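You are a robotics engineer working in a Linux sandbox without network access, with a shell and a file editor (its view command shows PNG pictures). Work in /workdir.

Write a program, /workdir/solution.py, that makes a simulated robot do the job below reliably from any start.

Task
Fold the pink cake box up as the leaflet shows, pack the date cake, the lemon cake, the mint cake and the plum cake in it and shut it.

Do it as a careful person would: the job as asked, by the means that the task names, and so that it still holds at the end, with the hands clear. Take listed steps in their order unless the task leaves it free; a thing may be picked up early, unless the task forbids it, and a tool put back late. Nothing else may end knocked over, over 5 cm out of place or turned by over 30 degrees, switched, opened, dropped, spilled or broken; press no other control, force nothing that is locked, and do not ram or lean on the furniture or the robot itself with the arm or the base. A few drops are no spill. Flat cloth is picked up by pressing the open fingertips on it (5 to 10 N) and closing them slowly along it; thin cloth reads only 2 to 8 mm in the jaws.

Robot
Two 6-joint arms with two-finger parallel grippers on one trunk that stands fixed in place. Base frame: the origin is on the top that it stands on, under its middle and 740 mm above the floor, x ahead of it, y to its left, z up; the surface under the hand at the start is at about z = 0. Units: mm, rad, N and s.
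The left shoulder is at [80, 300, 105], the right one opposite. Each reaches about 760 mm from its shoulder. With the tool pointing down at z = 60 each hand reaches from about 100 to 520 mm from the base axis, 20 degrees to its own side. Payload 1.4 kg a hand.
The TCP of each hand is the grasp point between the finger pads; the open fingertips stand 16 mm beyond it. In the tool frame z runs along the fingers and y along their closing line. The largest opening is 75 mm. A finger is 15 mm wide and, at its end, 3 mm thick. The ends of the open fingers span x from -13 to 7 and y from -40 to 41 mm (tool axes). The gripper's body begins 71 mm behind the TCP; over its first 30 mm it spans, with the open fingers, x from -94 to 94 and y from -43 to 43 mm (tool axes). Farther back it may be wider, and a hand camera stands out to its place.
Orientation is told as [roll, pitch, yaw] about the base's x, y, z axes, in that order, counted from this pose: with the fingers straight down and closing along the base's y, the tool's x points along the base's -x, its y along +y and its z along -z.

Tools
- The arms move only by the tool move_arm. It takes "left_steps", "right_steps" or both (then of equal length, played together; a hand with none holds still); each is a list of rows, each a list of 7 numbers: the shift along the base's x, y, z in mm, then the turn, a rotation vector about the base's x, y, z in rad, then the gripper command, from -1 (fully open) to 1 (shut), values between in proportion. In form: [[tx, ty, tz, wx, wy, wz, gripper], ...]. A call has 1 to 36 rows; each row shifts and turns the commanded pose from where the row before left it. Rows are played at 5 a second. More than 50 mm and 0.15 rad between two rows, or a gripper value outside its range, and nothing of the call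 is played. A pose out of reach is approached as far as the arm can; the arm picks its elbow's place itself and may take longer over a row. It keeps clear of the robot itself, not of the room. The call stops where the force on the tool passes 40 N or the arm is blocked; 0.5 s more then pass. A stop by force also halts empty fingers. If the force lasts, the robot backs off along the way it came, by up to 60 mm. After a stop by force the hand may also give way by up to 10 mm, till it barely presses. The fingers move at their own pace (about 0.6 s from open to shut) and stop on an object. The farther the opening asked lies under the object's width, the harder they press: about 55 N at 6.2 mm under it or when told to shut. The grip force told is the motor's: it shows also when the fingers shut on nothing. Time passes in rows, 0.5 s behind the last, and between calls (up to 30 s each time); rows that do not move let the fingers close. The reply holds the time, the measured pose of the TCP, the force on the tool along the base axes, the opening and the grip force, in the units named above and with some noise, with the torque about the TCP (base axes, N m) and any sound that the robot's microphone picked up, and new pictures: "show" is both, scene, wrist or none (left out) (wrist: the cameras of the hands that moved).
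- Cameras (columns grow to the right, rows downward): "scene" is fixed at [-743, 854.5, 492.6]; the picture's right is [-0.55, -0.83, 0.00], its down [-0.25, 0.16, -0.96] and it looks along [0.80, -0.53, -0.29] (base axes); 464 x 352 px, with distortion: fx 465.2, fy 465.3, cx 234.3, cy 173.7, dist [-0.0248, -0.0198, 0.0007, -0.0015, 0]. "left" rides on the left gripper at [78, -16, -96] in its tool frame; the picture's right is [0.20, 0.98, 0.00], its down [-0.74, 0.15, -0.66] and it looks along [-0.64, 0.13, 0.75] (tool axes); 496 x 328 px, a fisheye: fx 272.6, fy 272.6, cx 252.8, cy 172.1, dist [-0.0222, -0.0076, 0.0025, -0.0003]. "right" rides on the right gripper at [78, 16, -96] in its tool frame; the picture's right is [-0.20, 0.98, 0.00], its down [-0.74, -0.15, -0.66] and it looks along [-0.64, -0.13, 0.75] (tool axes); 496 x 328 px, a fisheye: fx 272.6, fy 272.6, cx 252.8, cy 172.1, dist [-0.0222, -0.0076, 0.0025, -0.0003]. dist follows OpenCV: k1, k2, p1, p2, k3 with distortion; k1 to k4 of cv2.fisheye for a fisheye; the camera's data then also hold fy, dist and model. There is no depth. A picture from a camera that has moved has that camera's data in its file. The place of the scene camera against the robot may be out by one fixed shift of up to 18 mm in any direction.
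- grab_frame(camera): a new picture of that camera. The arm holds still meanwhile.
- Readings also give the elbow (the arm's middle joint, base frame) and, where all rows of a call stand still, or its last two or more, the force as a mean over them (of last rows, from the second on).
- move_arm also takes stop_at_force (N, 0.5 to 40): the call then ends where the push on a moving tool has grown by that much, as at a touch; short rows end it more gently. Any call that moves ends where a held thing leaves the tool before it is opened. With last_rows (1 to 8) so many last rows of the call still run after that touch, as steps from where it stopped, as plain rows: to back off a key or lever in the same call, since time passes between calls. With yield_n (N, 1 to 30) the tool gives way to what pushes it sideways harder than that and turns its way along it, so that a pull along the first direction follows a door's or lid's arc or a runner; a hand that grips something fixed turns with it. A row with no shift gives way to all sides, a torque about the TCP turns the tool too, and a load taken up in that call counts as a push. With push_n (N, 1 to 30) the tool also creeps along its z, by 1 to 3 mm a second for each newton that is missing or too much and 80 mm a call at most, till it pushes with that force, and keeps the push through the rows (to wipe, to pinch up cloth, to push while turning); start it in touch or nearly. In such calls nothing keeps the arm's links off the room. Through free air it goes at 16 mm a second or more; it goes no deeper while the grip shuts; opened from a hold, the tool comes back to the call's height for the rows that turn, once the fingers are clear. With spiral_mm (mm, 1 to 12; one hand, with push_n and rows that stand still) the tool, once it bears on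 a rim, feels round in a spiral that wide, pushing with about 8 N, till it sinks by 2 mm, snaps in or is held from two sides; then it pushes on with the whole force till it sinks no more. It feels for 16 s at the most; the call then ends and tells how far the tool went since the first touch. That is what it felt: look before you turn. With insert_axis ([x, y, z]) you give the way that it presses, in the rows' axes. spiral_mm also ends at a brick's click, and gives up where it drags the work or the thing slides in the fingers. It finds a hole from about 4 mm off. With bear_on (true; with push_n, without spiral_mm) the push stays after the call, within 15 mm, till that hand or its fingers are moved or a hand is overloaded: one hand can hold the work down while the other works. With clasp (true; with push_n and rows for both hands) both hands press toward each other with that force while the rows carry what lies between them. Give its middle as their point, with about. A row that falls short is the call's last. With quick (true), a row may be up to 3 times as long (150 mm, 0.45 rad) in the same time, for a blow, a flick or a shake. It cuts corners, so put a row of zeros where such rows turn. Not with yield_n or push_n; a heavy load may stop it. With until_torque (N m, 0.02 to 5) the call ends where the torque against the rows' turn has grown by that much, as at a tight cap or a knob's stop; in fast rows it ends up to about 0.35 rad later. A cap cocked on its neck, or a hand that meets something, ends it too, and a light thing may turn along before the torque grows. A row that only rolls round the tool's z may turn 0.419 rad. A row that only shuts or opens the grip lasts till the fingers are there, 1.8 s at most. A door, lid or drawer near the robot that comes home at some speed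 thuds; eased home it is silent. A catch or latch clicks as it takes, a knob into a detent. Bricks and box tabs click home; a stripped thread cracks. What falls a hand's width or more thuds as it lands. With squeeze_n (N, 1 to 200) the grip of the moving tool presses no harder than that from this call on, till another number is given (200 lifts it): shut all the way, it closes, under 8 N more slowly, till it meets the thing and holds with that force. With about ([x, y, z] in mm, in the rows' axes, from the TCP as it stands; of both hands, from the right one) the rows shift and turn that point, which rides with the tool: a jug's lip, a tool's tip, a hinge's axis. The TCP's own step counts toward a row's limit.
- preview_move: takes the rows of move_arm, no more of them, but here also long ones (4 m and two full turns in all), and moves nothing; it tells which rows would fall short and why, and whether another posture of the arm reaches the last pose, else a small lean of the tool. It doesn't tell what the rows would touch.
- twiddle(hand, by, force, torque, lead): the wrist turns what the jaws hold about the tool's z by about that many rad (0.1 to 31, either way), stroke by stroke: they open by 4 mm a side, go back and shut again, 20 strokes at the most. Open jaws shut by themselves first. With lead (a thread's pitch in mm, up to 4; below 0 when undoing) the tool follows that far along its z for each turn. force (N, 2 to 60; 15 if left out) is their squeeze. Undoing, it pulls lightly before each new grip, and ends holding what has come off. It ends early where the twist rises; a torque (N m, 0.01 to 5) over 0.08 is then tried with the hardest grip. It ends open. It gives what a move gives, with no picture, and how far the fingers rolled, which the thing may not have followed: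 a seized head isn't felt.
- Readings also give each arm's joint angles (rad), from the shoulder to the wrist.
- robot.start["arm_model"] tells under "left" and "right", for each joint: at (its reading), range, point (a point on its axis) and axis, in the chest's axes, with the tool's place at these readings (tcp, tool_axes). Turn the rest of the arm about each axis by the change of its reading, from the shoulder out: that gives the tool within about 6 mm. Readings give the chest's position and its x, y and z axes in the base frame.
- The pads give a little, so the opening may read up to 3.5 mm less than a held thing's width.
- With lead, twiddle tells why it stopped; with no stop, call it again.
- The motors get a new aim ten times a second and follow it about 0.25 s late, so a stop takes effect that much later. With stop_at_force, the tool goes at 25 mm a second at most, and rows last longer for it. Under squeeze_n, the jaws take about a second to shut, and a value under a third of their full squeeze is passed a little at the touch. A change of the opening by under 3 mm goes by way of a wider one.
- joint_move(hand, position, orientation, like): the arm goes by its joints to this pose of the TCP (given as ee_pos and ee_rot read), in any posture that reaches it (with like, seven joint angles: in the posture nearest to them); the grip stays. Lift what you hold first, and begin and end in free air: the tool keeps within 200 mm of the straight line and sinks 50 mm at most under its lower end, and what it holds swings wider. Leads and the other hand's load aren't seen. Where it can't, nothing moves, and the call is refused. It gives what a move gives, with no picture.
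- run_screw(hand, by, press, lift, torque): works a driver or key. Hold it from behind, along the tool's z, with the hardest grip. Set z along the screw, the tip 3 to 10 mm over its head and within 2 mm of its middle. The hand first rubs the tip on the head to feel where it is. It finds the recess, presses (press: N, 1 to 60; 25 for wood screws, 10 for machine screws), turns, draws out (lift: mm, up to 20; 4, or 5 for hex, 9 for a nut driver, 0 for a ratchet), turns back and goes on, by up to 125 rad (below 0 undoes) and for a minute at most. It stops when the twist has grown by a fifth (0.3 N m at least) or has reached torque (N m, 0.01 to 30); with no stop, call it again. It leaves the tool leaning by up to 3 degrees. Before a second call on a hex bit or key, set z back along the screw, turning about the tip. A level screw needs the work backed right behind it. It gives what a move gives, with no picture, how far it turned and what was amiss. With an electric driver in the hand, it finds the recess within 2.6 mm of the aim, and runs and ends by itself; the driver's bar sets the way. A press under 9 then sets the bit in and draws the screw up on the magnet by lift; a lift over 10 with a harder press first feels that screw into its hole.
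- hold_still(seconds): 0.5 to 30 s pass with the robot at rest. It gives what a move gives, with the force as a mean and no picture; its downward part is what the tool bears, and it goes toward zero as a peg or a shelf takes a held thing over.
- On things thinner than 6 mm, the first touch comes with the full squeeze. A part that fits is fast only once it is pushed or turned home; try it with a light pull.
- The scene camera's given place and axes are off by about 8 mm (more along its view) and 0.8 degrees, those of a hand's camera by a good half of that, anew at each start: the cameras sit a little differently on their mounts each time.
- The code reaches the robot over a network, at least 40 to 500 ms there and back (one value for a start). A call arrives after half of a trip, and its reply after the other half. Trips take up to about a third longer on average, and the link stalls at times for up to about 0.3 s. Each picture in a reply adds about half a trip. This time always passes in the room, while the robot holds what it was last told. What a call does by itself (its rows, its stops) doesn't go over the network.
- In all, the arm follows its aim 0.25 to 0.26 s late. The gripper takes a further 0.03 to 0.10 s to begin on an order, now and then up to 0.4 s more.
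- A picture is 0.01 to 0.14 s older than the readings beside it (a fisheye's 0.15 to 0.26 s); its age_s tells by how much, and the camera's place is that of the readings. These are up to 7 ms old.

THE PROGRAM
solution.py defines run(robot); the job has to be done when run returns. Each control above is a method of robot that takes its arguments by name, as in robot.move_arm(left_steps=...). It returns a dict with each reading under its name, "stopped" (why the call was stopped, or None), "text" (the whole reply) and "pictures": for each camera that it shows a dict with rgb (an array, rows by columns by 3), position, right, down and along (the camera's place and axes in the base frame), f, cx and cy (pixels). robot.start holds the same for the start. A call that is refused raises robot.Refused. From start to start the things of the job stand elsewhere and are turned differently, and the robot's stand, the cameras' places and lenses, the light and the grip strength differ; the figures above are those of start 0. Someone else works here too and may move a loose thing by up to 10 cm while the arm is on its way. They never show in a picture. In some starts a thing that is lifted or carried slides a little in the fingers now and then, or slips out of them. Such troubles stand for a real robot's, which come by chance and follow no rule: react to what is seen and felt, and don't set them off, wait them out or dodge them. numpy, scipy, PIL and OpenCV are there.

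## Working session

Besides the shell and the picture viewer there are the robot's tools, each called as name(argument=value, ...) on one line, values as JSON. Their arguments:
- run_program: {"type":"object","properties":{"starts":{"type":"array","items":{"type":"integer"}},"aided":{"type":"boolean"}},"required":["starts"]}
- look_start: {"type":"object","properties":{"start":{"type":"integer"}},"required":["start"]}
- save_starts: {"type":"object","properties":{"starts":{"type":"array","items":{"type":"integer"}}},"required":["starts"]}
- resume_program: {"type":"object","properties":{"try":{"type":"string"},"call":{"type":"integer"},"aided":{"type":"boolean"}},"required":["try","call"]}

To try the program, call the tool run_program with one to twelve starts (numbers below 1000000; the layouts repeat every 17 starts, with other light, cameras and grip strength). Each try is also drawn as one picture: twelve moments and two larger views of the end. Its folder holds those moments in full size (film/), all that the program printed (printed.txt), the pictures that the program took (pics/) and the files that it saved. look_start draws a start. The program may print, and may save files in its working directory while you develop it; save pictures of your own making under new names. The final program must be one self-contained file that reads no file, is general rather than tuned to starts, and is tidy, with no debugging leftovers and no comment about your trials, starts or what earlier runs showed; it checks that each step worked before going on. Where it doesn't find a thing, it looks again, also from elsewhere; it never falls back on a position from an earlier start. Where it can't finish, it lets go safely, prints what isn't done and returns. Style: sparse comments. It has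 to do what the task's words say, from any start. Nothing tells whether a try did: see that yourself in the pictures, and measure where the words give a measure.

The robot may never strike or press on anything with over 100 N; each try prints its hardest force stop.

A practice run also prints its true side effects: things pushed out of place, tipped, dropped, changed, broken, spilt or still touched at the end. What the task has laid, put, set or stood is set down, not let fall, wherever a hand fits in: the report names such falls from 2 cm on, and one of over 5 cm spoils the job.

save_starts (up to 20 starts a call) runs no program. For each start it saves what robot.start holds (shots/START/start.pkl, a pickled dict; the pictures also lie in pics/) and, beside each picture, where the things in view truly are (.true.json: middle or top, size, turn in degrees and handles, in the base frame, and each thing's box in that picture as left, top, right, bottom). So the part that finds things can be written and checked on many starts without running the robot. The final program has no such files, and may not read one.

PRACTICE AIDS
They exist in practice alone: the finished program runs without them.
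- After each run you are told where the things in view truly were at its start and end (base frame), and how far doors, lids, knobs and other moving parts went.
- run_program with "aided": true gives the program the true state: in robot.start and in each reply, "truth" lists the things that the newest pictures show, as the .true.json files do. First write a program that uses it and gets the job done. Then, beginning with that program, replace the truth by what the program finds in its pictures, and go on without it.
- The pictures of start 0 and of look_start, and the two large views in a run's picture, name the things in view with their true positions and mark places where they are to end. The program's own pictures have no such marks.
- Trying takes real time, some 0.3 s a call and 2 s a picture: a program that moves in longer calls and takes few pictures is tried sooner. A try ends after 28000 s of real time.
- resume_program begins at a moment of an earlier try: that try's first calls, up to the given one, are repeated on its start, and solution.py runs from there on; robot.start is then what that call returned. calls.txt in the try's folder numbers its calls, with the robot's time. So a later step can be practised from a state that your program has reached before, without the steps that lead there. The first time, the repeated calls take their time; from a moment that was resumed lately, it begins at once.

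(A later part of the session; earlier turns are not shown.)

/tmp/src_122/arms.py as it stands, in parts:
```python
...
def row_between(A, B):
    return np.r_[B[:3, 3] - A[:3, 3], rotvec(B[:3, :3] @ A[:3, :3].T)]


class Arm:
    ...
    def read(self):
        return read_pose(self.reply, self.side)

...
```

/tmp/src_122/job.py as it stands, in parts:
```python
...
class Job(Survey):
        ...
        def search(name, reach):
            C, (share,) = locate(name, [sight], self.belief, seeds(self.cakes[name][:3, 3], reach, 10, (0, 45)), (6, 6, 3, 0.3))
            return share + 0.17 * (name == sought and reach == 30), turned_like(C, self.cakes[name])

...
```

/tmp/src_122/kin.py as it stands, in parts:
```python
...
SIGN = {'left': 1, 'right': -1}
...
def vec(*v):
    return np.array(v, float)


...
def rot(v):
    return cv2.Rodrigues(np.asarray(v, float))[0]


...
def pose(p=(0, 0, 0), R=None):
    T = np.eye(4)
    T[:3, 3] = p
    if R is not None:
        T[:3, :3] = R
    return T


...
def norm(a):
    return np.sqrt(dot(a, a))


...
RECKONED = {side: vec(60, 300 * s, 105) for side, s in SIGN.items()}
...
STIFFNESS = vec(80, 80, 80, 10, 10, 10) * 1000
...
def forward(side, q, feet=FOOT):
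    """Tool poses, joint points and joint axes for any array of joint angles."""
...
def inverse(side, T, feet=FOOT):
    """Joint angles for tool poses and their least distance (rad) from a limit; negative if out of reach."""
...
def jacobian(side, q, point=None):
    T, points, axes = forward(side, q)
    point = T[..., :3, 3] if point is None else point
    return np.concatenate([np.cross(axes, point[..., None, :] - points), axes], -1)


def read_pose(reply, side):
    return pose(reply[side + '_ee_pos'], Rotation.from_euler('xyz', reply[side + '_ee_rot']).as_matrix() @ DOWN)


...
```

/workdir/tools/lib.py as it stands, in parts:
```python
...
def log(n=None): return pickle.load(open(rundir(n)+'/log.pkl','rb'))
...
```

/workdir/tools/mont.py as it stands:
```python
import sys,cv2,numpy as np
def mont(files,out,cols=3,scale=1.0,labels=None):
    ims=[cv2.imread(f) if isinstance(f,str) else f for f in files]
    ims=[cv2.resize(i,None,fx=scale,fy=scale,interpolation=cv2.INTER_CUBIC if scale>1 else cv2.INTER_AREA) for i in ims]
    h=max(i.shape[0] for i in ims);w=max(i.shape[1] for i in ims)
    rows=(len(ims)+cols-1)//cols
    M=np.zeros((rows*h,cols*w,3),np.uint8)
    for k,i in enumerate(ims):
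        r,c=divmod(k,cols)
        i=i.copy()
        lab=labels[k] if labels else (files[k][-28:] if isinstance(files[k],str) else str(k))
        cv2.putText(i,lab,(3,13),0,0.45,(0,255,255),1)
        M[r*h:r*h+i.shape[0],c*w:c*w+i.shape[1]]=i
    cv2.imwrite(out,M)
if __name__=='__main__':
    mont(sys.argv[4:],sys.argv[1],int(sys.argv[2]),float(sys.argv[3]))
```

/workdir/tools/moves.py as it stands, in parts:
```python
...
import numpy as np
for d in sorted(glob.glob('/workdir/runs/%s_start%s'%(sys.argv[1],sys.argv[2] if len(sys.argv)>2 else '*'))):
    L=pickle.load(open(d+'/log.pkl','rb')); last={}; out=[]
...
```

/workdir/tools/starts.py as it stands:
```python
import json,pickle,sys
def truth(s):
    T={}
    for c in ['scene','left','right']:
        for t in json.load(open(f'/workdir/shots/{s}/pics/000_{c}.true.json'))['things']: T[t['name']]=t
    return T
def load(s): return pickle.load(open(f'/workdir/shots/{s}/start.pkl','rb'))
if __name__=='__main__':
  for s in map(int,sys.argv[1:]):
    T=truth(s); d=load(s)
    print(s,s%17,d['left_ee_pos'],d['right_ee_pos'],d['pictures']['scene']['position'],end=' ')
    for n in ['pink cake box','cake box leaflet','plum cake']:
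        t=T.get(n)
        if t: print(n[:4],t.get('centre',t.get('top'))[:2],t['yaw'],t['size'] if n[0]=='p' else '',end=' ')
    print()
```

```bash
cd /workdir && cat src/kin.py src/room.py
```

```text
import re
import time
from contextlib import suppress
from itertools import product

import numpy as np
import cv2
from scipy import ndimage
from scipy.optimize import least_squares
from scipy.spatial import ConvexHull
from scipy.spatial.transform import Rotation

DEG = np.pi / 180
X, Y, Z = np.eye(3)
DOWN = np.diag([-1.0, 1.0, -1.0])
SIGN = {'left': 1, 'right': -1}
OTHER = {'left': 'right', 'right': 'left'}


def vec(*v):
    return np.array(v, float)


def unit(v):
    v = np.asarray(v, float)
    return v / np.linalg.norm(v)


def wrap(a):
    return (a + np.pi) % (2 * np.pi) - np.pi


def rot(v):
    return cv2.Rodrigues(np.asarray(v, float))[0]


def rotvec(R):
    return Rotation.from_matrix(R).as_rotvec()


def pose(p=(0, 0, 0), R=None):
    T = np.eye(4)
    T[:3, 3] = p
    if R is not None:
        T[:3, :3] = R
    return T


def inv(T):
    return pose(-T[:3, :3].T @ T[:3, 3], T[:3, :3].T)


def apply(T, p):
    return np.asarray(p, float) @ np.swapaxes(T[..., :3, :3], -1, -2) + (T[:3, 3] if T.ndim == 2 else T[..., None, :3, 3])


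def turn_about(point, v):
    R = rot(v)
    return pose(point - R @ point, R)


def frame(z, y):
    z = unit(z)
    y = unit(y - z * np.dot(y, z))
    return np.column_stack([np.cross(y, z), y, z])


def blend(A, B, s):
    R = rot(s * rotvec(B[:3, :3] @ A[:3, :3].T)) @ A[:3, :3]
    return pose(A[:3, 3] + s * (B[:3, 3] - A[:3, 3]), R)


def flat(x, y, yaw):
    T = np.tile(np.eye(4), np.shape(yaw) + (1, 1))
    T[..., 0, 0] = T[..., 1, 1] = np.cos(yaw)
    T[..., 0, 1], T[..., 1, 0], T[..., 0, 3], T[..., 1, 3] = -np.sin(yaw), np.sin(yaw), x, y
    return T


def heading(T):
    return np.arctan2(T[..., 1, 0], T[..., 0, 0])


def dot(a, b):
    return np.einsum('...i,...i', a, b)


def norm(a):
    return np.sqrt(dot(a, a))


Q_LO = vec(-2.58, -1.535, 0.30, -1.535, 0.035, -2.059)
Q_HI = vec(3.01, 2.059, 3.054, 1.535, 3.106, 2.059)
UPPER, FORE, FORE_RISE, WRIST, HAND, HAND_OFFSET = 264.0, 245.0, 60.0, 74.0, 166.3, 44.0
# Where the arms' feet stand by the robot's own reckoning, and by what the cameras have told so far
RECKONED = {side: vec(60, 300 * s, 105) for side, s in SIGN.items()}
FOOT = dict(RECKONED)
STIFFNESS = vec(80, 80, 80, 10, 10, 10) * 1000
UNREAD_GIVE = 0.115
FRICTION_LAG = vec(0.4, 0.65, 0.65, 0.45, 0.5, 0.45) * DEG


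def forward(side, q, feet=FOOT):
    """Tool poses, joint points and joint axes for any array of joint angles."""
    s = SIGN[side]
    q = np.moveaxis(np.asarray(q, float), -1, 0)[..., None]
    out = np.cos(q[0]) * X - s * np.sin(q[0]) * Y
    across = np.cos(q[0]) * Y + s * np.sin(q[0]) * X

    def link(angle):
        return np.sin(angle) * out + np.cos(angle) * Z

    fore, last = q[1] + q[2], q[1] + q[2] + q[3]
    shoulder = feet[side] + 20 * out
    elbow = shoulder + UPPER * link(q[1])
    wrist = elbow + FORE * link(fore) + FORE_RISE * link(fore - np.pi / 2)
    hand = wrist + WRIST * link(last)
    up = link(last - np.pi / 2)
    z = np.sin(q[4]) * link(last) - s * np.cos(q[4]) * across
    level = s * np.cos(q[4]) * link(last) + np.sin(q[4]) * across
    x = -np.cos(q[5]) * up - s * np.sin(q[5]) * level
    y = np.cos(q[5]) * level - s * np.sin(q[5]) * up
    T = np.zeros(z.shape[:-1] + (4, 4))
    T[..., :3, :] = np.stack([x, y, z, hand + HAND * z + HAND_OFFSET * x], -1)
    T[..., 3, 3] = 1
    return (T, np.stack([shoulder - 20 * out, shoulder, elbow, wrist, hand, hand], -2),
            np.stack([0 * z - s * Z, across, across, across, s * up, -s * z], -2))


def inverse(side, T, feet=FOOT):
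    """Joint angles for tool poses and their least distance (rad) from a limit; negative if out of reach."""
    s = SIGN[side]
    x, y, z, p = np.moveaxis(T[..., :3, :], -1, 0)
    hand = p - HAND * z - HAND_OFFSET * x - feet[side]
    az = np.arctan2(hand[..., 1], hand[..., 0])
    cos, sin = np.cos(az)[..., None], np.sin(az)[..., None]
    out, across = cos * X + sin * Y, cos * Y - sin * X
    pitch = np.pi / 2 - np.arctan2(dot(z, out), -z[..., 2])
    swing = np.arcsin(np.clip(dot(z, across), -1, 1))
    up = out * np.sin(pitch)[..., None] + Z * np.cos(pitch)[..., None]
    roll = np.arctan2(dot(y, up), -dot(x, up))
    r, h = dot(hand, out) - 20 - WRIST * np.cos(pitch), hand[..., 2] + WRIST * np.sin(pitch)
    fore, d = np.hypot(FORE, FORE_RISE), np.hypot(r, h)
    bend = np.arccos(np.clip((d * d - UPPER ** 2 - fore ** 2) / (2 * UPPER * fore), -1, 0.98))
    q2 = np.arctan2(r, h) - np.arctan2(fore * np.sin(bend), UPPER + fore * np.cos(bend))
    q3 = bend + np.arctan2(FORE_RISE, FORE)
    q = np.stack([-s * az, q2, q3, pitch - q2 - q3 + np.pi / 2, np.pi / 2 + s * swing, -s * roll], -1)
    return q, np.minimum(np.minimum(q - Q_LO, Q_HI - q).min(-1), (UPPER + fore - 3 - d) / 50)


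def jacobian(side, q, point=None):
    T, points, axes = forward(side, q)
    point = T[..., :3, 3] if point is None else point
    return np.concatenate([np.cross(axes, point[..., None, :] - points), axes], -1)


def read_pose(reply, side):
    return pose(reply[side + '_ee_pos'], Rotation.from_euler('xyz', reply[side + '_ee_rot']).as_matrix() @ DOWN)


def sag(side, q):
    """How far the hand's weight bends the joints beyond their readings."""
    return jacobian(side, q, apply(forward(side, q)[0], vec(-40, 0, -125)))[:, 2] * -14 * UNREAD_GIVE / STIFFNESS


def climb(score, start, spread, rounds=9, tries=400, keep=12):
    """Random search that narrows round by round; score takes rows of values and the width of the search (1 at first)."""
    rng, pool = np.random.default_rng(0), np.atleast_2d(start)
    for width in 0.62 ** np.arange(rounds):
        pool = np.vstack([pool, rng.choice(pool, tries) + rng.normal(size=(tries, pool.shape[1])) * spread * width])
        scores = score(pool, width)
        pool = pool[np.argsort(-scores)[:keep]]
    return pool[0], scores.max()


# Spheres that cover the hand (x, y, z, radius in the tool's frame; last column: which finger it rides on)
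HAND_SPHERES = np.array(
    [(x, f * y, z, r, f) for f in (1, -1) for x, y, z, r in (
        (0, 2, 11, 5), (-7, 3, -1, 11), (-4, 6, -20, 11), (-28, 5, -22, 12), (-4, 9, -44, 14), (-54, 10, -51, 19))]
    + [(x, y, -80, 26, 0) for x in (-12, -72) for y in (-22, 22)]
    + [(-44, 0, -125, 38, 0), (20, 0, -108, 12, 0), (48, 0, -102, 14, 0)], float)
ARM_RADII = vec(34, 34, 36, 49, 42, 32, 32, 42, 42, 43)
RADII = np.r_[HAND_SPHERES[:, 3], 19, ARM_RADII]
WARY_RADII = RADII + np.r_[np.zeros(len(RADII) - 10), 6, 6, 8, 12, 26, 15, 8, 4, 0, 0]
FINGERS = 12


def hand_spheres(T, opening, sign=0):
    local = np.vstack([HAND_SPHERES, (78, -16 * sign, -96, 0, 0)])
    local = local[:, :3] + Y * local[:, 4:] * np.asarray(opening, float)[..., None, None] / 2
    return local @ np.swapaxes(T[..., :3, :3], -1, -2) + T[..., None, :3, 3]


def spheres(side, q, opening):
    """Middles of the spheres that cover an arm; the first FINGERS of them are the fingers."""
    T, points, axes = forward(side, q)
    _, shoulder, elbow, wrist, hand, _ = np.moveaxis(points, -2, 0)
    fore = (wrist - elbow) / np.hypot(FORE, FORE_RISE)
    knee = elbow + 60 * fore + 45 * np.cross(fore, axes[..., 1, :])
    links = ([shoulder + s * (elbow - shoulder) for s in (0.3, 0.52, 0.74, 1)] + [knee + s * (wrist - knee) for s in (0, 0.35, 0.65, 1)]
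             + [hand, hand + 68 * SIGN[side] * axes[..., 4, :]])
    return np.concatenate([hand_spheres(T, opening, SIGN[side]), np.stack(links, -2)], -2)


def from_segment(p, a, b):
    s = np.clip(dot(p - a, b - a) / dot(b - a, b - a), 0, 1)
    return norm(p - a - s[..., None] * (b - a))


def from_block(p, low, high):
    d = np.maximum(low - p, p - high)
    return norm(np.maximum(d, 0)) + np.minimum(d.max(-1), 0)


def from_stand(p):
    """Distance from the mast and the arms' feet."""
    parts = [from_segment(p, vec(0, 0, 0), vec(0, 0, 45)) - 46, from_segment(p, vec(0, 0, 60), vec(-230, 0, 700)) - 26]
    return np.min(parts + [from_segment(p, foot * (1, 1, 0), foot) - 46 for foot in FOOT.values()], 0)


STAND_BALLS = np.vstack([np.linspace((0, 0, 0, 46), (0, 0, 40, 40), 3), np.linspace((0, 0, 60, 26), (-115, 0, 380, 26), 10)]
                        + [np.linspace((*foot[:2], 0, 55), (*foot, 50), 3) for foot in FOOT.values()])


def from_body(p):
    """Distance from the zone round the stand that the robot keeps its hands out of."""
    p = np.stack([p[..., 0], np.abs(p[..., 1]), p[..., 2]], -1)
    return np.min([from_segment(p, vec(0, 0, 0), vec(0, 0, 45)) - 54, from_segment(p, vec(0, 0, 60), vec(-230, 0, 700)) - 36,
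                   from_segment(p, vec(60, 300, 0), vec(60, 300, 100)) - 71, from_block(p, vec(-140, 195, 0), vec(94, 405, 43)) - 8], 0)


LEAFLET = vec(210, 96.5, 265)
RIDGE = 48.0


def from_leaflet(p, T):
    x, y, z = np.moveaxis(apply(inv(T), p), -1, 0)
    section, ridge = np.stack([y, z], -1), vec(RIDGE, LEAFLET[2] + 15)
    d = np.minimum(*(from_segment(section, vec(s * LEAFLET[1], 0), ridge) for s in (1, -1)))
    d = np.where(z < np.interp(y, [-LEAFLET[1], RIDGE, LEAFLET[1]], [0, ridge[1], 0]), -d, d)
    d = np.stack([d, np.abs(x) - LEAFLET[0]], -1)
    return norm(np.maximum(d, 0)) + np.minimum(d.max(-1), 0)


def from_panels(p, angles, names):
    """Distance of points in the box's frame from the named panels."""
    frames = panel_frames(angles)
    d = np.full(p.shape[:-1], np.inf)
    for name in names:
        outline = np.array(PANELS[name][3])
        d = np.minimum(d, from_block(apply(inv(frames[name]), p), vec(*outline.min(0), 0), vec(*outline.max(0), CARD)))
    return d


def between_arms(a, b):
    return (norm(a[..., :, None, :] - b[..., None, :, :]) - WARY_RADII[:, None] - WARY_RADII).min((-1, -2))


BOARD, CAKE = vec(85, 85, 9), vec(26, 26, 22)
CORNERS = np.array([(1, 1, 0), (-1, 1, 0), (-1, -1, 0), (1, -1, 0)], float)


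def apart(A, B, half):
    """How far the corners of a square lie apart in two poses."""
    return norm(apply(A, half * CORNERS) - apply(B, half * CORNERS)).max()


def from_cakes(p, cakes):
    return np.min([from_block(apply(inv(C), p), -CAKE, CAKE) for C in cakes], 0, initial=np.inf)


class Room:
    """What stands on the table. The table itself is taken to reach only as far as things stand on it."""

    def __init__(self, things, belief, hands):
        self.leaflet, self.board, self.cakes = things['leaflet'], things['board'], {name: things[name] for name in FLAVOURS}
        self.belief, self.home, blank = belief, self.board, belief.box(belief.x)[0]
        feet = [foot + 55 * CORNERS for foot in (*FOOT.values(), 0 * X)]
        ground = np.vstack([apply(self.leaflet, CORNERS * LEAFLET), apply(self.board, CORNERS * BOARD), apply(blank, CORNERS * 130), *feet])
        self.table, self.air = (ConvexHull(p[:, :2]).equations for p in (ground, np.vstack([ground, apply(blank, CORNERS * 230), apply(self.board, CORNERS * 125), hands])))

    @staticmethod
    def beyond(p, edges):
        return (p[..., :2] @ edges[:, :2].T + edges[:, 2]).max(-1)

    def from_board(self, p):
        return from_block(apply(inv(self.board), p), -BOARD, BOARD)

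    def from_goods(self, p):
        d = np.full(p.shape[:-1], 50.0)
        low = p[..., 2] < 100
        d[low] = np.minimum(self.from_board(p[low]), from_cakes(p[low], self.cakes.values()))
        return np.maximum(d, p[..., 2] - BOARD[2] - CAKE[2])

    def gaps(self, P, busy=False):
        """Clearances of an arm's spheres from each kind of thing, the board and its cakes last; busy fingers may touch the table."""
        parts = ((lambda p: from_leaflet(p, self.leaflet) - 10, slice(None)), (lambda p: 55 - self.beyond(p, self.air), slice(None)),
                 (from_body, slice(-10)), (from_stand, slice(-7, None)), (lambda p: p[..., 2], slice(FINGERS * busy, None)), (self.from_goods, slice(-10)))
        return [(distance(P[..., part, :]) - RADII[part]).min(-1) for distance, part in parts]

    def for_box(self, B, points):
        """Least clearance of the box; flat card slides under the stand and may overhang a little."""
        p = apply(B, points)
        d = np.minimum(np.minimum(from_leaflet(p, self.leaflet) - 4, self.from_goods(p) - 8), 70 - self.beyond(p, self.table))
        return np.minimum(d, np.where(points[:, 2] > 5, from_stand(p), np.inf)).min(-1)
```

```bash
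cd /workdir && ls runs | sed 's/_start/ /' | awk '{a[$1]=a[$1]" "$2} END{for(k in a) print k":"a[k]}' | sort -n | tail -48 | tr '\n' ';'; echo; ls runs/122_start13 | head; grep -il -E "drag|board" runs/*/printed.txt | tr '\n' ' ' | cut -c1-1500; cat src/t3.py | head -50
```

```text
074: 1;075: 1;076: 1;077: 1 5 9;078: 1 7 9;079: 1;080: 1;081: 1;082: 1;083: 1;084: 1;085: 1;086: 1;087: 1;088: 1;089: 1;090: 1;091: 1;092: 1;093: 1;094: 1;095: 1;096: 1;097: 1;098: 1;099: 1;100: 1;101: 1;102: 1;103: 1;104: 1;105: 1;106: 1;107: 1;108: 1;109: 11 12 13 14 15 16 17 19 20 21;110: 0 1 5 7;111: 16 5;112: 15;113: 0;114: 15;115: 15;116: 15;117: 1 11 15 16 2 20 5 9;118: 14 15 16 2 20 32 33 5;119: 10 12 13 15 16 2 20 4 5 6 8 9;120: 0 1 11 12 14 15 16 2 4 7 8 9;122: 0 10 12 13 14 16 2 20 32 33 4 5;
calls.txt
film
film.png
log.pkl
marks.pkl
pics
printed.txt
solution.py
runs/112_start15/printed.txt runs/113_start0/printed.txt runs/116_start15/printed.txt 

def true_cakes(d):
    T = d.spy.things
    return {n: pose((T[n + ' cake']['centre'][2] - 11) * Z) @ flat(*T[n + ' cake']['centre'][:2], T[n + ' cake']['yaw'] * DEG) for n in ('date', 'lemon', 'mint', 'plum')}

def main(d):
    d.resume(98, 'tuck')
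    d.sweep('tuck', 165, (15,))
    d.sweep('wing+', 150, (5,))
    d.sweep('wing-', 145, (30, 30))
    d.mark('flaps')
    arm, style = d.begin(tilt_task(d.angles))
    there, back = tilt_way(*style)
    B = d.B
    d.insist(arm, there.placed(B), squeeze_n=200)
    d.robot.hold_still(seconds=5)
    d.insist(arm, back.placed(B))
    d.after(arm, 10, back=(25, 12), lid=(0, 5))
    arm, style = d.begin(raise_task(d.angles))
    there, back = push_way(d.angles, 120, *style)
    B = d.B
    arm.follow(there.placed(B))
    d.robot.hold_still(seconds=8)
    arm.follow(back.placed(B))
    d.after(arm, 10, back=(45, 12), lid=(12, 12))
    d.mark('back')
    d.let_go()
    for _ in range(9):
        cakes = true_cakes(d)
        print(*[n + xyh(inv(d.spy.B) @ c) for n, c in cakes.items()])
        left = [n for n in cakes if np.abs(apply(inv(d.B), cakes[n][:3, 3])).max() > 70]
        if not left: break
        n = min(left, key=lambda n: min(norm(cakes[n][:3, 3] - f) for f in FOOT.values()))
        others = [c for k, c in cakes.items() if k != n]
        slots = d.B @ SLOTS; slots = slots[from_cakes(slots[:, :3, 3], others) > 20]
        p = plan_carry(d.room, cakes[n], slots, others)
        if not p:
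            sp = free_spots(d.room, others)
            p = plan_carry(d.room, cakes[n], sp, others, -np.abs(norm(sp[:, :3, 3] - FOOT['left']) - 400) / 10)
        if p:
            print(n, p[0], xyh(p[1]), np.arccos(-p[2][2, 2]) / DEG)
            d.carry(*p); d.after(d.arms[p[0]])
        else:
            p = plan_pull(d.room, cakes[n], others); d.note('pull', p)
            arm = d.arms[p.side]; d.approach(arm, p.way); arm.follow(p.way); d.peek(arm)
    d.mark('packed')
```

```bash
cd /workdir && for r in 112_start15 113_start0 116_start15; do echo "## $r"; sed -n '/^def main/,$p' runs/$r/solution.py | cut -c1-220 | head -30; grep -v '^ *$' runs/$r/printed.txt | grep -v ' see ' | cut -c1-150 | tail -22; done
```

```text
## 112_start15
def main(d):
    d.survey()
    def where():
        d.spy.quiet = True; d.peek('scene')
        print('     ', *['%s(%.0f,%.0f,%.0f)%.0f%s' % (k[:6], *t['centre'], t['yaw'], ' T%s' % t['tilt'] if t.get('tilt') else '') for k, t in d.spy.things.items() if k.endswith(' cake') or k == 'cake board'])
    far = lambda n: norm(d.cakes[n][:3, 3] - FOOT['left'])
    name = min(FLAVOURS, key=lambda n: abs(far(n) - 690))
    d.find_cake(name); where()
    others = [T for o, T in d.cakes.items() if o != name]
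    plan = plan_pull(d.room, d.cakes[name], others); d.note('pull ' + name, plan)
    arm = d.arms[plan.side]; w = plan.way.points
    home = unit(w[4]['p'] - w[3]['p'])
    def go(way, H, looks):
        d.approach(arm, way)
        try:
            for k in range(len(way.points)):
                arm.follow(way[k:k + 1]); d.rep(arm, H)
                if k in looks: where()
        except Trouble: d.retreat(arm, 0, 90); where()
    p = w[3]['p']
    go(plan.way[:2].to(force=-1.5 * Z).to(force=-3 * Z).to(p + 10 * home, 1 * home - 3 * Z).to(p + 20 * home, 2 * home - 3 * Z).to().to(p + 20 * home + 45 * Z), pose(apply(d.cakes[name], CAKE * Z), frame(Z, home)), (5,))
    p = apply(d.room.board, np.array([BOARD * Z + 68 * n for n in ring(4)])); p = p[norm(p - FOOT['left']).argmin()]
    tilt = next(t for t in range(10, 60, 2) if inverse('left', pointing('left', p + 60 * Z, t))[1] > 0.1)
    T = pointing('left', p, tilt); home = unit((FOOT['left'] - p) * (1, 1, 0)); print('board r', norm(p - FOOT['left']), tilt)
    way = Way(T[:3, :3]).to(p + 60 * Z).to(p, speed=8).to(force=-2 * Z).to(force=-4 * Z).to(p + 6 * home, 3 * home - 4 * Z).to(force=4 * home - 6 * Z).to(p + 12 * home, 5 * home - 7 * Z).to(force=-7 * Z).to(p - 15 * home
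    go(way, pose(p, frame(Z, home)), (4, 6, 8))
   #37  tip [ 0.4 -3.4  4.5] err [ 0.4 -0.4  1.5] F [ 1. -3. -2.] o 0.0 g 43.8
   #38  tip [ 1.5 -3.9  5.3] err [ 1.5 -0.9  2.3] F [ 1. -5. -3.] o 0.0 g 43.7
   #39  tip [-1.7  6.4  5.7] err [-1.7 -0.6  2.7] F [ 0.  5. -3.] o 0.0 g 43.7
   #40  tip [-0.1 16.3  6.4] err [-0.1 -0.7  3.4] F [-2.  6. -2.] o 0.0 g 43.7
      date c(777,272,20)-173 lemon (688,267,20)-177 mint c(692,177,20)-173 plum c(782,182,20)175 cake b(735,225,5)-177
   #42  tip [-1.6 17.7  3. ] err [-1.6  0.7  0. ] F [-1.  1. -1.] o 0.0 g 43.5
   #43  tip [-1.  20.1 35.8] err [ -1.    3.1 -12.2] F [-0. -2.  1.] o 0.0 g 44.0
board r 610.1420554641485 36
   #45  tip [ 0.9 -0.5 69.5] err [ 0.9 -0.5  9.5] F [ 1. -5.  2.] o 0.0 g 43.6
   #46  tip [2.3 0.9 4.4] err [2.3 0.9 4.4] F [ 1. -1. -1.] o 0.0 g 43.5
   #47  tip [0.2 1.5 6.4] err [0.2 1.5 6.4] F [ 0. -0. -2.] o 0.0 g 43.4
   #48  tip [-0.2  1.   6.7] err [-0.2  1.   6.7] F [ 0. -6. -2.] o 0.0 g 43.4
   #49  tip [-0.6 16.1 -2.4] err [-0.6 10.1 -2.4] F [ 1.  2. -4.] o 0.0 g 43.8
      date c(776,272,20)-173 lemon (688,267,20)-177 mint c(692,177,20)-173 plum c(782,182,20)175 cake b(735,225,5)-177
   #51  tip [-0.7 15.9 -0.9] err [-0.7  9.9 -0.9] F [ 0.  3. -5.] o 0.0 g 43.5
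   #52  tip [ 1.2 15.7 -0.2] err [ 1.2  3.7 -0.2] F [ 0.  8. -7.] o 0.0 g 43.8
      date c(776,272,20)-173 lemon (688,267,20)-177 mint c(692,177,20)-173 plum c(782,182,20)175 cake b(735,225,5)-177
   #54  tip [-0.5 17.1 -2. ] err [-0.5  5.1 -2. ] F [-0. -1. -7.] o 0.0 g 43.7
   #55  tip [ 0.8 19.6 -3.4] err [ 0.8 34.6 -3.4] F [ -0. -10.  -9.] o 0.0 g 43.4
      date c(776,272,20)-173 lemon (688,267,20)-177 mint c(692,177,20)-173 plum c(782,182,20)175 cake b(735,225,5)-177
   #57  tip [-0.6 -0.5  2.6] err [-0.6 14.5  2.6] F [ 1. -3. -1.] o 0.0 g 43.8
   #58  tip [ 0.3  0.3 64.5] err [0.3 0.3 4.5] F [-1. -2.  2.] o 0.0 g 44.3
## 113_start0
def main(d):
    d.survey()
    def where():
        d.spy.quiet = True; d.peek('scene')
        print('     ', *['%s(%.0f,%.0f,%.0f)%.0f%s' % (k[:6], *t['centre'], t['yaw'], ' T%s' % t['tilt'] if t.get('tilt') else '') for k, t in d.spy.things.items() if k == 'cake board'])
    arm = d.L
    def go(way, H, looks):
        d.approach(arm, way)
        try:
            for k in range(len(way.points)):
                arm.follow(way[k:k + 1]); d.rep(arm, H)
                if k in looks: where()
        except Trouble: d.retreat(arm, 0, 90); where()
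    d.find_cake('lemon'); where()
    p = np.mean([C[:3, 3] for C in d.cakes.values()], 0)
    tilt = next(t for t in range(10, 60, 2) if inverse('left', pointing('left', p + 60 * Z, t))[1] > 0.1)
    T = pointing('left', p, tilt); home = unit((FOOT['left'] - p) * (1, 1, 0)); print('board r', norm(p - FOOT['left']), tilt)
    way = Way(T[:3, :3]).to(p + 60 * Z).to(p, speed=8).to(force=-14 * Z)
    for f in 3, 6, 9, 12, 15: way.to(force=f * home - 14 * Z)
    go(way.to(force=-7 * Z).to().to(p + 60 * Z), pose(p, frame(Z, home)), (3, 4, 5, 6, 7))
    n = d.room.board[:3, :3] @ ring(4).T; n = n.T[np.argmax(n.T @ np.cross(Z, home))]; p = d.room.board[:3, 3] + 85 * n + 4 * Z
    T = pointing('left', p, tilt + 6)
    way = Way(T[:3, :3]).to(p + 20 * n + 60 * Z).to(p + 20 * n, speed=8)
    for k in 5, -5, -15, -25: way.to(p + k * n)
    go(way.to(p + 20 * n).to(p + 20 * n + 60 * Z), pose(p, frame(Z, -n)), (3, 4, 5))
   #38  tip [-0.9 -1.3  1.2] err [-0.9 -1.3  1.2] F [ -1.   6. -14.] o 0.0 g 38.0
      cake b(518,201,4)-140
   #40  tip [0.4 7.9 0.3] err [0.4 7.9 0.3] F [  0.   8. -16.] o 0.0 g 37.4
      cake b(518,201,5)-140
   #42  tip [-1.3 48.  -1. ] err [-1.3 48.  -1. ] F [  0.   9. -16.] o 0.0 g 36.8
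      cake b(494,206,4)-139
   #44  tip [  0.2 100.7   1.3] err [  0.2 100.7   1.3] F [ -1.   5. -13.] o 0.0 g 37.5
      cake b(463,212,5)-139
   #46  tip [ 0.3 53.3 -0.7] err [ 0.3 53.3 -0.7] F [  0.  -1. -10.] o 0.0 g 37.9
   #47  tip [-1.   3.9 -1.4] err [-1.   3.9 -1.4] F [-0. -0.  1.] o 0.0 g 37.5
   #48  tip [-0.5  1.5 60.2] err [-0.5  1.5  0.2] F [-0. -2.  0.] o 0.0 g 37.2
   #50  tip [ -2.1 -21.3  58.3] err [-2.1 -1.3 -1.7] F [1. 1. 1.] o 0.0 g 37.7
   #51  tip [ -0.1 -16.2   2.8] err [-0.1  3.8  2.8] F [ 0.  1. -0.] o 0.0 g 37.5
   #52  tip [ -1.3 -11.5  -0.9] err [-1.3 -6.5 -0.9] F [2. 3. 1.] o 0.0 g 37.3
   #53  tip [-1.2 -6.5 -0.6] err [ -1.2 -11.5  -0.6] F [2. 3. 0.] o 0.0 g 37.4
      cake b(515,204,5)-141
   #55  tip [-0.6  5.3 -0. ] err [-0.6 -9.7 -0. ] F [ 1.  3. -0.] o 0.0 g 37.6
      cake b(523,211,5)-140
   #57  tip [-2.2 16.3  0.8] err [-2.2 -8.7  0.8] F [ 2.  3. -0.] o 0.0 g 37.4
      cake b(531,219,5)-139
   #59  tip [ -0.8 -18.3  -1.2] err [-0.8  1.7 -1.2] F [-3. -2.  0.] o 0.0 g 37.5
   #60  tip [  1.1 -19.3  58.9] err [ 1.1  0.7 -1.1] F [1. 0. 1.] o 0.0 g 37.2
## 116_start15
def main(d):
    d.survey()
    def where():
        d.spy.quiet = True; d.peek('scene')
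        print('     ', *['%s(%.0f,%.0f,%.0f)%.0f%s' % (k[:6], *t['centre'], t['yaw'], ' T%s' % t['tilt'] if t.get('tilt') else '') for k, t in d.spy.things.items() if k in ('date cake', 'cake board')])
    arm = d.L
    def go(way, H, looks):
        if not way.points[0]['shut']: d.approach(arm, way)
        try:
            for k in range(len(way.points)):
                arm.follow(way[k:k + 1]); d.rep(arm, H)
                if k in looks: where()
                if k == looks[0]: d.peek(arm)
        except Trouble: d.retreat(arm, 0, 90); where()
    p = vec(590, 310, 0); home = unit((FOOT['left'] - p) * (1, 1, 0)); T = pointing('left', p, 66)
    way = Way(T[:3, :3]).to(p + 90 * Z).to(p + 55 * Z, speed=8).to(p + 40 * Z).to(p + 28 * Z).to(p + 16 * Z).to(p + 90 * Z)
    d.approach(arm, way)
    for k in range(len(way.points)):
        arm.follow(way[k:k + 1]); print('cam', (arm.T @ arm.mount)[2, 3].round(1), 'tip', arm.tip()[2].round(1), arm.force)
    way = Way(pointing('left', p, 40)[:3, :3]).to(p + 60 * Z).to(p + 3 * Z, -2 * Z, speed=8).to(p + 90 * Z); go(way, pose(p, frame(Z, home)), (9,))
    for name, spot in ('lemon', (560, 320)), ('mint', (560, 90)):
        d.find_cake(name); C = d.cakes[name]
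        d.carry(name, *plan_carry(d.room, 'left', C, flat(*spot, 0)[None], [T for o, T in d.cakes.items() if o != name], np.zeros(1))[1:])
    p = np.mean([d.cakes[n][:3, 3] for n in ('date', 'plum')], 0); home = unit((FOOT['left'] - p) * (1, 1, 0)); p = p + 92 * home
    tilt = next(t for t in range(10, 60, 2) if inverse('left', pointing('left', p + 30 * Z, t))[1] > 0.1)
    T = pointing('left', p, tilt); print('board r', norm(p - FOOT['left']), tilt); H = pose(p, frame(Z, home))
    way = Way(T[:3, :3], 30).to(p + 30 * Z).to(p + 3 * Z, speed=8).to(force=-4 * Z).to(force=-7 * Z).to(force=3 * home - 7 * Z).to(force=5 * home - 7 * Z).to(force=-7 * Z)
    for n in 9, 10, 11, 12, 13: way.to(force=-n * Z)
    go(way.to().to(p + 30 * Z), H, (5,))
    way = way[:3]; d.approach(arm, way); arm.follow(way)
   #55 cake mint (692,175,6) z10  true [692. 177.   9.] -173.0 
   #55 cake plum (785,181,-6) z6  true [782. 182.   9.] 175.0 
  carry mint left (240,-159,-9) tilt 50
   #57 cake date (785,276,2) z3  true [778. 272.   9.] -173.0 
   #57 cake mint (692,176,8) z7  true [692. 177.   9.] -173.0 
   #57 cake plum (783,181,-7) z5  true [782. 182.   9.] 175.0 
   #63 cake mint (560,89,-0) z0  true [562.  94.  67.] 88.0 1
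   #65 cake lemon (568,316,1) z1  true [570. 317.   0.] -179.0 
   #65 cake mint (558,98,-2) z3  true [559.  99.   0.] 88.0 
   #65 cake plum (782,182,-6) z8  true [782. 182.   9.] 175.0 
board r 641.8525093340545 40
   #67  tip [-1.4  4.9 25.3] err [-1.4  4.9 -4.7] F [-0.  6.  0.] o 29.8 g 0.0
   #68  tip [-1.6  3.6  3.7] err [-1.6  3.6  0.7] F [ 0.  4. -1.] o 29.8 g 0.0
   #69  tip [1.  1.9 6.5] err [1.  1.9 3.5] F [ 1.  1. -6.] o 29.7 g 0.0
   #70  tip [-0.3  0.6  8.8] err [-0.3  0.6  5.8] F [-1.  2. -6.] o 29.8 g 0.1
   #71 stopped in row 1 (left hand): the arm was blocked (hand on something outside)
      date c(778,272,20)-173 cake b(735,224,5)-177
[ 2.4 28.9  2.2] [ 0.9  3.5 -9.5]
      date c(777,272,20)-173 cake b(735,224,5)-177
   #78 stopped in row 8 (left hand): the arm was blocked (hand on something outside)
[ 1.9 46.3 -0.7] [-0.2  0.4  0.6]
      date c(777,272,20)-173 cake b(735,224,5)-177
```

```bash
cd /workdir && cat tools/lib.py tools/mk.py tools/ed.py; cat > tools/blk.py <<'E'
import sys,glob,pickle
exec(open('/workdir/tools/lib.py').read())
for d in sorted(sum([glob.glob(f'/workdir/runs/{r}_start*') for r in sys.argv[1:]],[])):
    try: L=pickle.load(open(d+'/log.pkl','rb'))
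    except Exception: continue
    cmd={}; prev=None; best={}
    for e in L:
        if 'left_ee_pos' not in e: continue
        if e['call']=='move_arm':
            for side in SIGN:
                rows=e['kw'].get(side+'_steps')
                if not rows or prev is None: continue
                # command from the wrench before the call
                q=inverse(side,read_pose(prev,side),RECKONED)[0]
                w=np.r_[-vec(*prev[side+'_ft_force']),-1000*vec(*prev[side+'_moment'])]
                felt=forward(side,q+jacobian(side,q)@w/STIFFNESS,RECKONED)[0]
                C=cmd.get(side,felt)
                if norm((C-felt)[:3,3])>22: C=felt
                m=re.search(r'row (\d+)',e['stopped'] or ''); k=int(m[1]) if m else len(rows)
                for r in rows[:k]: C=pose(C[:3,3]+r[:3],rot(r[3:6])@C[:3,:3])
                T=read_pose(e,side); dv=row_between(T,C); cmd[side]=C
                qq=inverse(side,T,RECKONED)[0]; qc=inverse(side,C,RECKONED)[0]
                if e['stopped'] and 'blocked' in e['stopped']:
                    print(d[14:],'#%d'%e['n'],side,'row %d/%d'%(k,len(rows)),'dev %.0f %.2f'%(norm(dv[:3]),norm(dv[3:])),'dq',(qc-qq).round(2),'q',qq.round(2),e['stopped'][-60:].split('blocked')[-1][:20])
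                elif not e['stopped'] and norm(dv[:3])>best.get('d',(0,))[0]: best['d']=(round(norm(dv[:3])),round(norm(dv[3:]),2),e['n'],(qc-qq).round(2))
        if e.get('stopped'): cmd={s:read_pose(e,s) for s in SIGN}
        prev=e
    if len(sys.argv)<3: print('   max ok',d[14:],best)
E
sed -i 's/^for d in/np.set_printoptions(precision=2,suppress=True)\nfor d in/' tools/blk.py; python3 tools/blk.py 122;  python3 tools/blk.py 116 117 118 119 120
```

```text
import sys,pickle,glob,json,os
sys.path.insert(0,'/workdir/tools')
from mont import mont
import starts
for _f in open('/workdir/src/LIB').read().split(): exec(compile(open(f'/workdir/src/{_f}.py').read(),_f+'.py','exec'))
_bi=Belief.__init__
def _init(b,st=None):
    _bi(b,st or {h:vec(0,.435,1.292,1.421,1.564,0) for h in SIGN})
    if st is None: b.levers={h:(0*a,c) for h,(a,c) in b.levers.items()}
Belief.__init__=_init
np.set_printoptions(precision=2,suppress=True,linewidth=170)
def rundir(n=None):
    if isinstance(n,tuple): return '/workdir/runs/%03d_start%d'%n
    return sorted(glob.glob('/workdir/runs/*' if n is None else f'/workdir/runs/{int(n):03d}_*'),key=lambda s:int(os.path.basename(s).split('_')[0]))[-1]
def log(n=None): return pickle.load(open(rundir(n)+'/log.pkl','rb'))
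def bgr(a): return np.ascontiguousarray(a[...,::-1])
LEAF={6:(560,-160,175),13:(220,-560,120),15:(675,-134,174)}
def layout(s):
    T=starts.truth(s); t=T['pink cake box']; B=flat(*t['centre'][:2],(t['yaw']-90)*DEG)
    t=T.get('cake box leaflet'); l=(*t['centre'][:2],t['yaw']) if t else LEAF[s]
    c=np.array([T[n+' cake']['centre'] for n in('date','lemon','mint','plum')]); m=c.mean(0); v=c[0]-m
    b=Belief(); b.stir(0,B)
    d=starts.load(s); hands=np.vstack([vec(*d[h+'_ee_pos'])+40*CORNERS for h in SIGN])
    things={n:pose(9*Z)@flat(*T[n+' cake']['centre'][:2],T[n+' cake']['yaw']*DEG) for n in FLAVOURS}
    return Room(dict(things,leaflet=flat(l[0],l[1],l[2]*DEG),board=flat(m[0],m[1],np.arctan2(v[1],v[0])+np.pi/4)),b,hands),B
ALL=[0,1,2,20,4,5,6,7,8,9,10,11,12,13,14,15,16]
def xyh(B): return '(%d,%d,%d)'%(B[0,3],B[1,3],heading(B)/DEG)

def why(room, side, B, way):
    """the limiting terms of ease for one way"""
    keys=way.keys(); T=B@keys.poses(); op=keys.openings(); F=np.array([w['force'] for w in keys.points])@B[:3,:3].T
    q,reach=inverse(side,T); tips=T[:,:3,3]+T[:,:3,:3]@TIP; J=jacobian(side,q,tips)[...,:3]; bend=dot(J,F[:,None])/STIFFNESS
    P=spheres(side,q,op); lim=np.minimum(q-Q_LO,Q_HI-q)
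    return dict(reach=round(200*reach.min()),joint=int(lim.min(0).argmin()),jl=round(200*lim.min()),leaf=round((from_leaflet(P,room.leaflet)-8-RADII).min()),room=np.min(room.gaps(P,True),-1).round(),defl=round(3*(98-norm((J*bend[...,None]).sum(-2))).min()))
FOLDED=dict({n:0 for n in PANELS},**{n:90 for n in('side+','side-','fear+','fear-','bear+','bear-','front','top','inner')})
FLAPPED=dict(FOLDED,**{'wing+':75,'wing-':75,'tuck':88})
exec(open('/workdir/tools/kept.py').read())
def mark(run,start,n=None,left=None):
    M={k:pickle.loads(v) for k,v in pickle.load(open(rundir((run,start))+'/marks.pkl','rb')).items()}
    m=M[n] if n is not None else [v for v in M.values() if v['left']==left][0]
    b=Belief(); b.__dict__.update(m['belief']); FOOT.update(b.feet(b.x))
    room=Room.__new__(Room); room.__dict__.update(m['own']['room'],belief=b)
    return m,room,*b.box(b.x)
def sub(f,*pairs):
    p='/workdir/src/'+f+'.py'; s=open(p).read()
    for a,b in zip(pairs[::2],pairs[1::2]):
        assert s.count(a)==1,(f,s.count(a),a[:80])
        s=s.replace(a,b)
    open(p,'w').write(s)
def cut(f,a,b,new):
    """replace from a up to (not including) b; b None: to the end"""
    p='/workdir/src/'+f+'.py'; s=open(p).read()
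    assert s.count(a)==1,(f,s.count(a),a)
    i=s.index(a); j=len(s) if b is None else s.index(b,i+1)
    open(p,'w').write(s[:i]+new+s[j:])
def add(f,new): open('/workdir/src/'+f+'.py','a').write(new)
   max ok 122_start0 {'d': (104, np.float64(0.39), 307, array([-0.03, -0.03, -0.05, -0.31,  0.07,  0.06]))}
122_start10 #89 right row 5/5 dev 70 0.28 dq [ 0.05  0.   -0.   -0.08 -0.24  0.03] q [1.07 0.61 1.47 0.62 1.94 0.49] mething outside); th
   max ok 122_start10 {'d': (341, np.float64(1.21), 29, array([ 0.89, -0.23,  0.56, -0.1 ,  0.88,  1.76]))}
   max ok 122_start12 {'d': (101, np.float64(0.29), 120, array([ 0.02,  0.09,  0.1 ,  0.09, -0.04,  0.06]))}
   max ok 122_start13 {'d': (115, np.float64(0.77), 85, array([-0.11, -0.15,  0.15,  0.18, -0.08,  0.69]))}
   max ok 122_start14 {'d': (92, np.float64(0.31), 91, array([ 0.09,  0.03, -0.02, -0.12, -0.27,  0.09]))}
122_start16 #47 left row 36/36 dev 69 0.19 dq [ 0.03  0.03  0.05  0.11  0.03 -0.04] q [ 0.03  0.98  1.3  -0.08  1.51  1.51] mething outside); th
   max ok 122_start16 {'d': (62, np.float64(0.18), 140, array([-0.01, -0.04, -0.04, -0.09, -0.  ,  0.03]))}
   max ok 122_start2 {'d': (98, np.float64(0.31), 179, array([-0.01,  0.12,  0.05,  0.13,  0.05, -0.01]))}
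   max ok 122_start20 {'d': (96, np.float64(0.31), 213, array([-0.02,  0.1 ,  0.08,  0.11,  0.08, -0.02]))}
   max ok 122_start32 {'d': (57, np.float64(0.18), 43, array([ 0.06,  0.15, -0.45,  0.3 ,  0.22,  0.06]))}
122_start33 #48 left row 11/11 dev 29 0.04 dq [ 0.    0.04  0.01 -0.03 -0.03 -0.02] q [ 0.16  1.18  0.44  0.77  1.   -0.63] ; the commanded pose
122_start33 #108 left row 7/7 dev 17 0.07 dq [-0.    0.04 -0.05 -0.02  0.07 -0.04] q [0.73 0.07 2.07 0.43 2.24 0.67] ; the commanded pose
   max ok 122_start33 {'d': (49, np.float64(0.19), 51, array([ 0.03,  0.03, -0.19,  0.06,  0.13, -0.08]))}
122_start4 #244 left row 5/5 dev 99 0.43 dq [-0.02 -0.04 -0.01 -0.34  0.12 -0.07] q [ 1.57 -0.37  2.52  0.85  1.3  -0.93] mething outside); th
122_start4 #260 left row 5/5 dev 116 0.46 dq [-0.02 -0.   -0.05 -0.37  0.11 -0.07] q [ 1.46 -0.19  2.4   0.91  1.24 -0.96] ; the commanded pose
122_start4 #272 left row 5/5 dev 89 0.36 dq [-0.   -0.03 -0.04 -0.27  0.1  -0.03] q [ 1.52 -0.3   2.47  0.85  1.31 -0.91] mething outside); th
122_start4 #284 left row 5/5 dev 110 0.45 dq [-0.01 -0.   -0.04 -0.37  0.15 -0.07] q [ 1.53 -0.33  2.49  0.83  1.31 -0.89] mething outside); th
122_start4 #296 left row 5/5 dev 88 0.35 dq [-0.   -0.02 -0.05 -0.27  0.08 -0.04] q [ 1.52 -0.33  2.49  0.85  1.31 -0.91] mething outside); th
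122_start4 #311 left row 5/5 dev 106 0.44 dq [-0.01 -0.01 -0.03 -0.36  0.11 -0.07] q [ 1.51 -0.31  2.48  0.84  1.32 -0.86] mething outside); th
122_start4 #322 left row 5/5 dev 92 0.38 dq [-0.01 -0.03 -0.04 -0.29  0.09 -0.05] q [ 1.44 -0.21  2.43  0.9   1.24 -0.95] ; the commanded pose
   max ok 122_start4 {'d': (321, np.float64(1.02), 35, array([-1.18, -0.38,  0.73, -0.05, -0.57, -0.21]))}
   max ok 122_start5 {'d': (122, np.float64(0.36), 51, array([ 0.01,  0.16,  0.02,  0.14,  0.16, -0.01]))}
116_start15 #71 left row 1/1 dev 112 0.36 dq [-0.01  0.08  0.05  0.23  0.01 -0.01] q [0.09 1.07 0.72 0.64 1.56 0.02] mething outside); th
116_start15 #78 left row 8/8 dev 120 0.41 dq [-0.01  0.05  0.05  0.31  0.01 -0.01] q [ 0.09  0.68  1.59 -0.05  1.55  0.01] mething outside); th
118_start33 #49 left row 11/11 dev 17 0.06 dq [ 0.03  0.02 -0.07  0.11  0.02  0.03] q [0.21 0.85 0.88 0.91 1.71 1.16] ; the commanded pose
118_start33 #63 left row 11/11 dev 20 0.19 dq [-0.05  0.02  0.    0.04 -0.21 -0.  ] q [ 0.16  1.06  0.44  0.78  1.33 -0.25] ; the commanded pose
118_start33 #75 left row 8/8 dev 30 0.12 dq [ 0.04 -0.01  0.02  0.08  0.07  0.  ] q [ 0.04  0.13  1.96  0.85  0.78 -1.25] ; the commanded pose
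119_start16 #64 left row 14/14 dev 132 0.47 dq [-0.    0.04  0.08  0.34  0.   -0.  ] q [0.3  0.91 1.09 0.42 1.71 0.09] mething outside); th
119_start8 #197 left row 5/5 dev 97 0.40 dq [ 0.02  0.04  0.04  0.3  -0.1   0.05] q [-0.02  0.63  1.42  0.86  1.41 -1.12] mething outside); th
120_start16 #34 left row 9/9 dev 23 0.02 dq [ 0.01  0.    0.09 -0.09  0.02  0.01] q [0.03 1.29 0.63 0.32 1.52 1.5 ] mething outside); th
```

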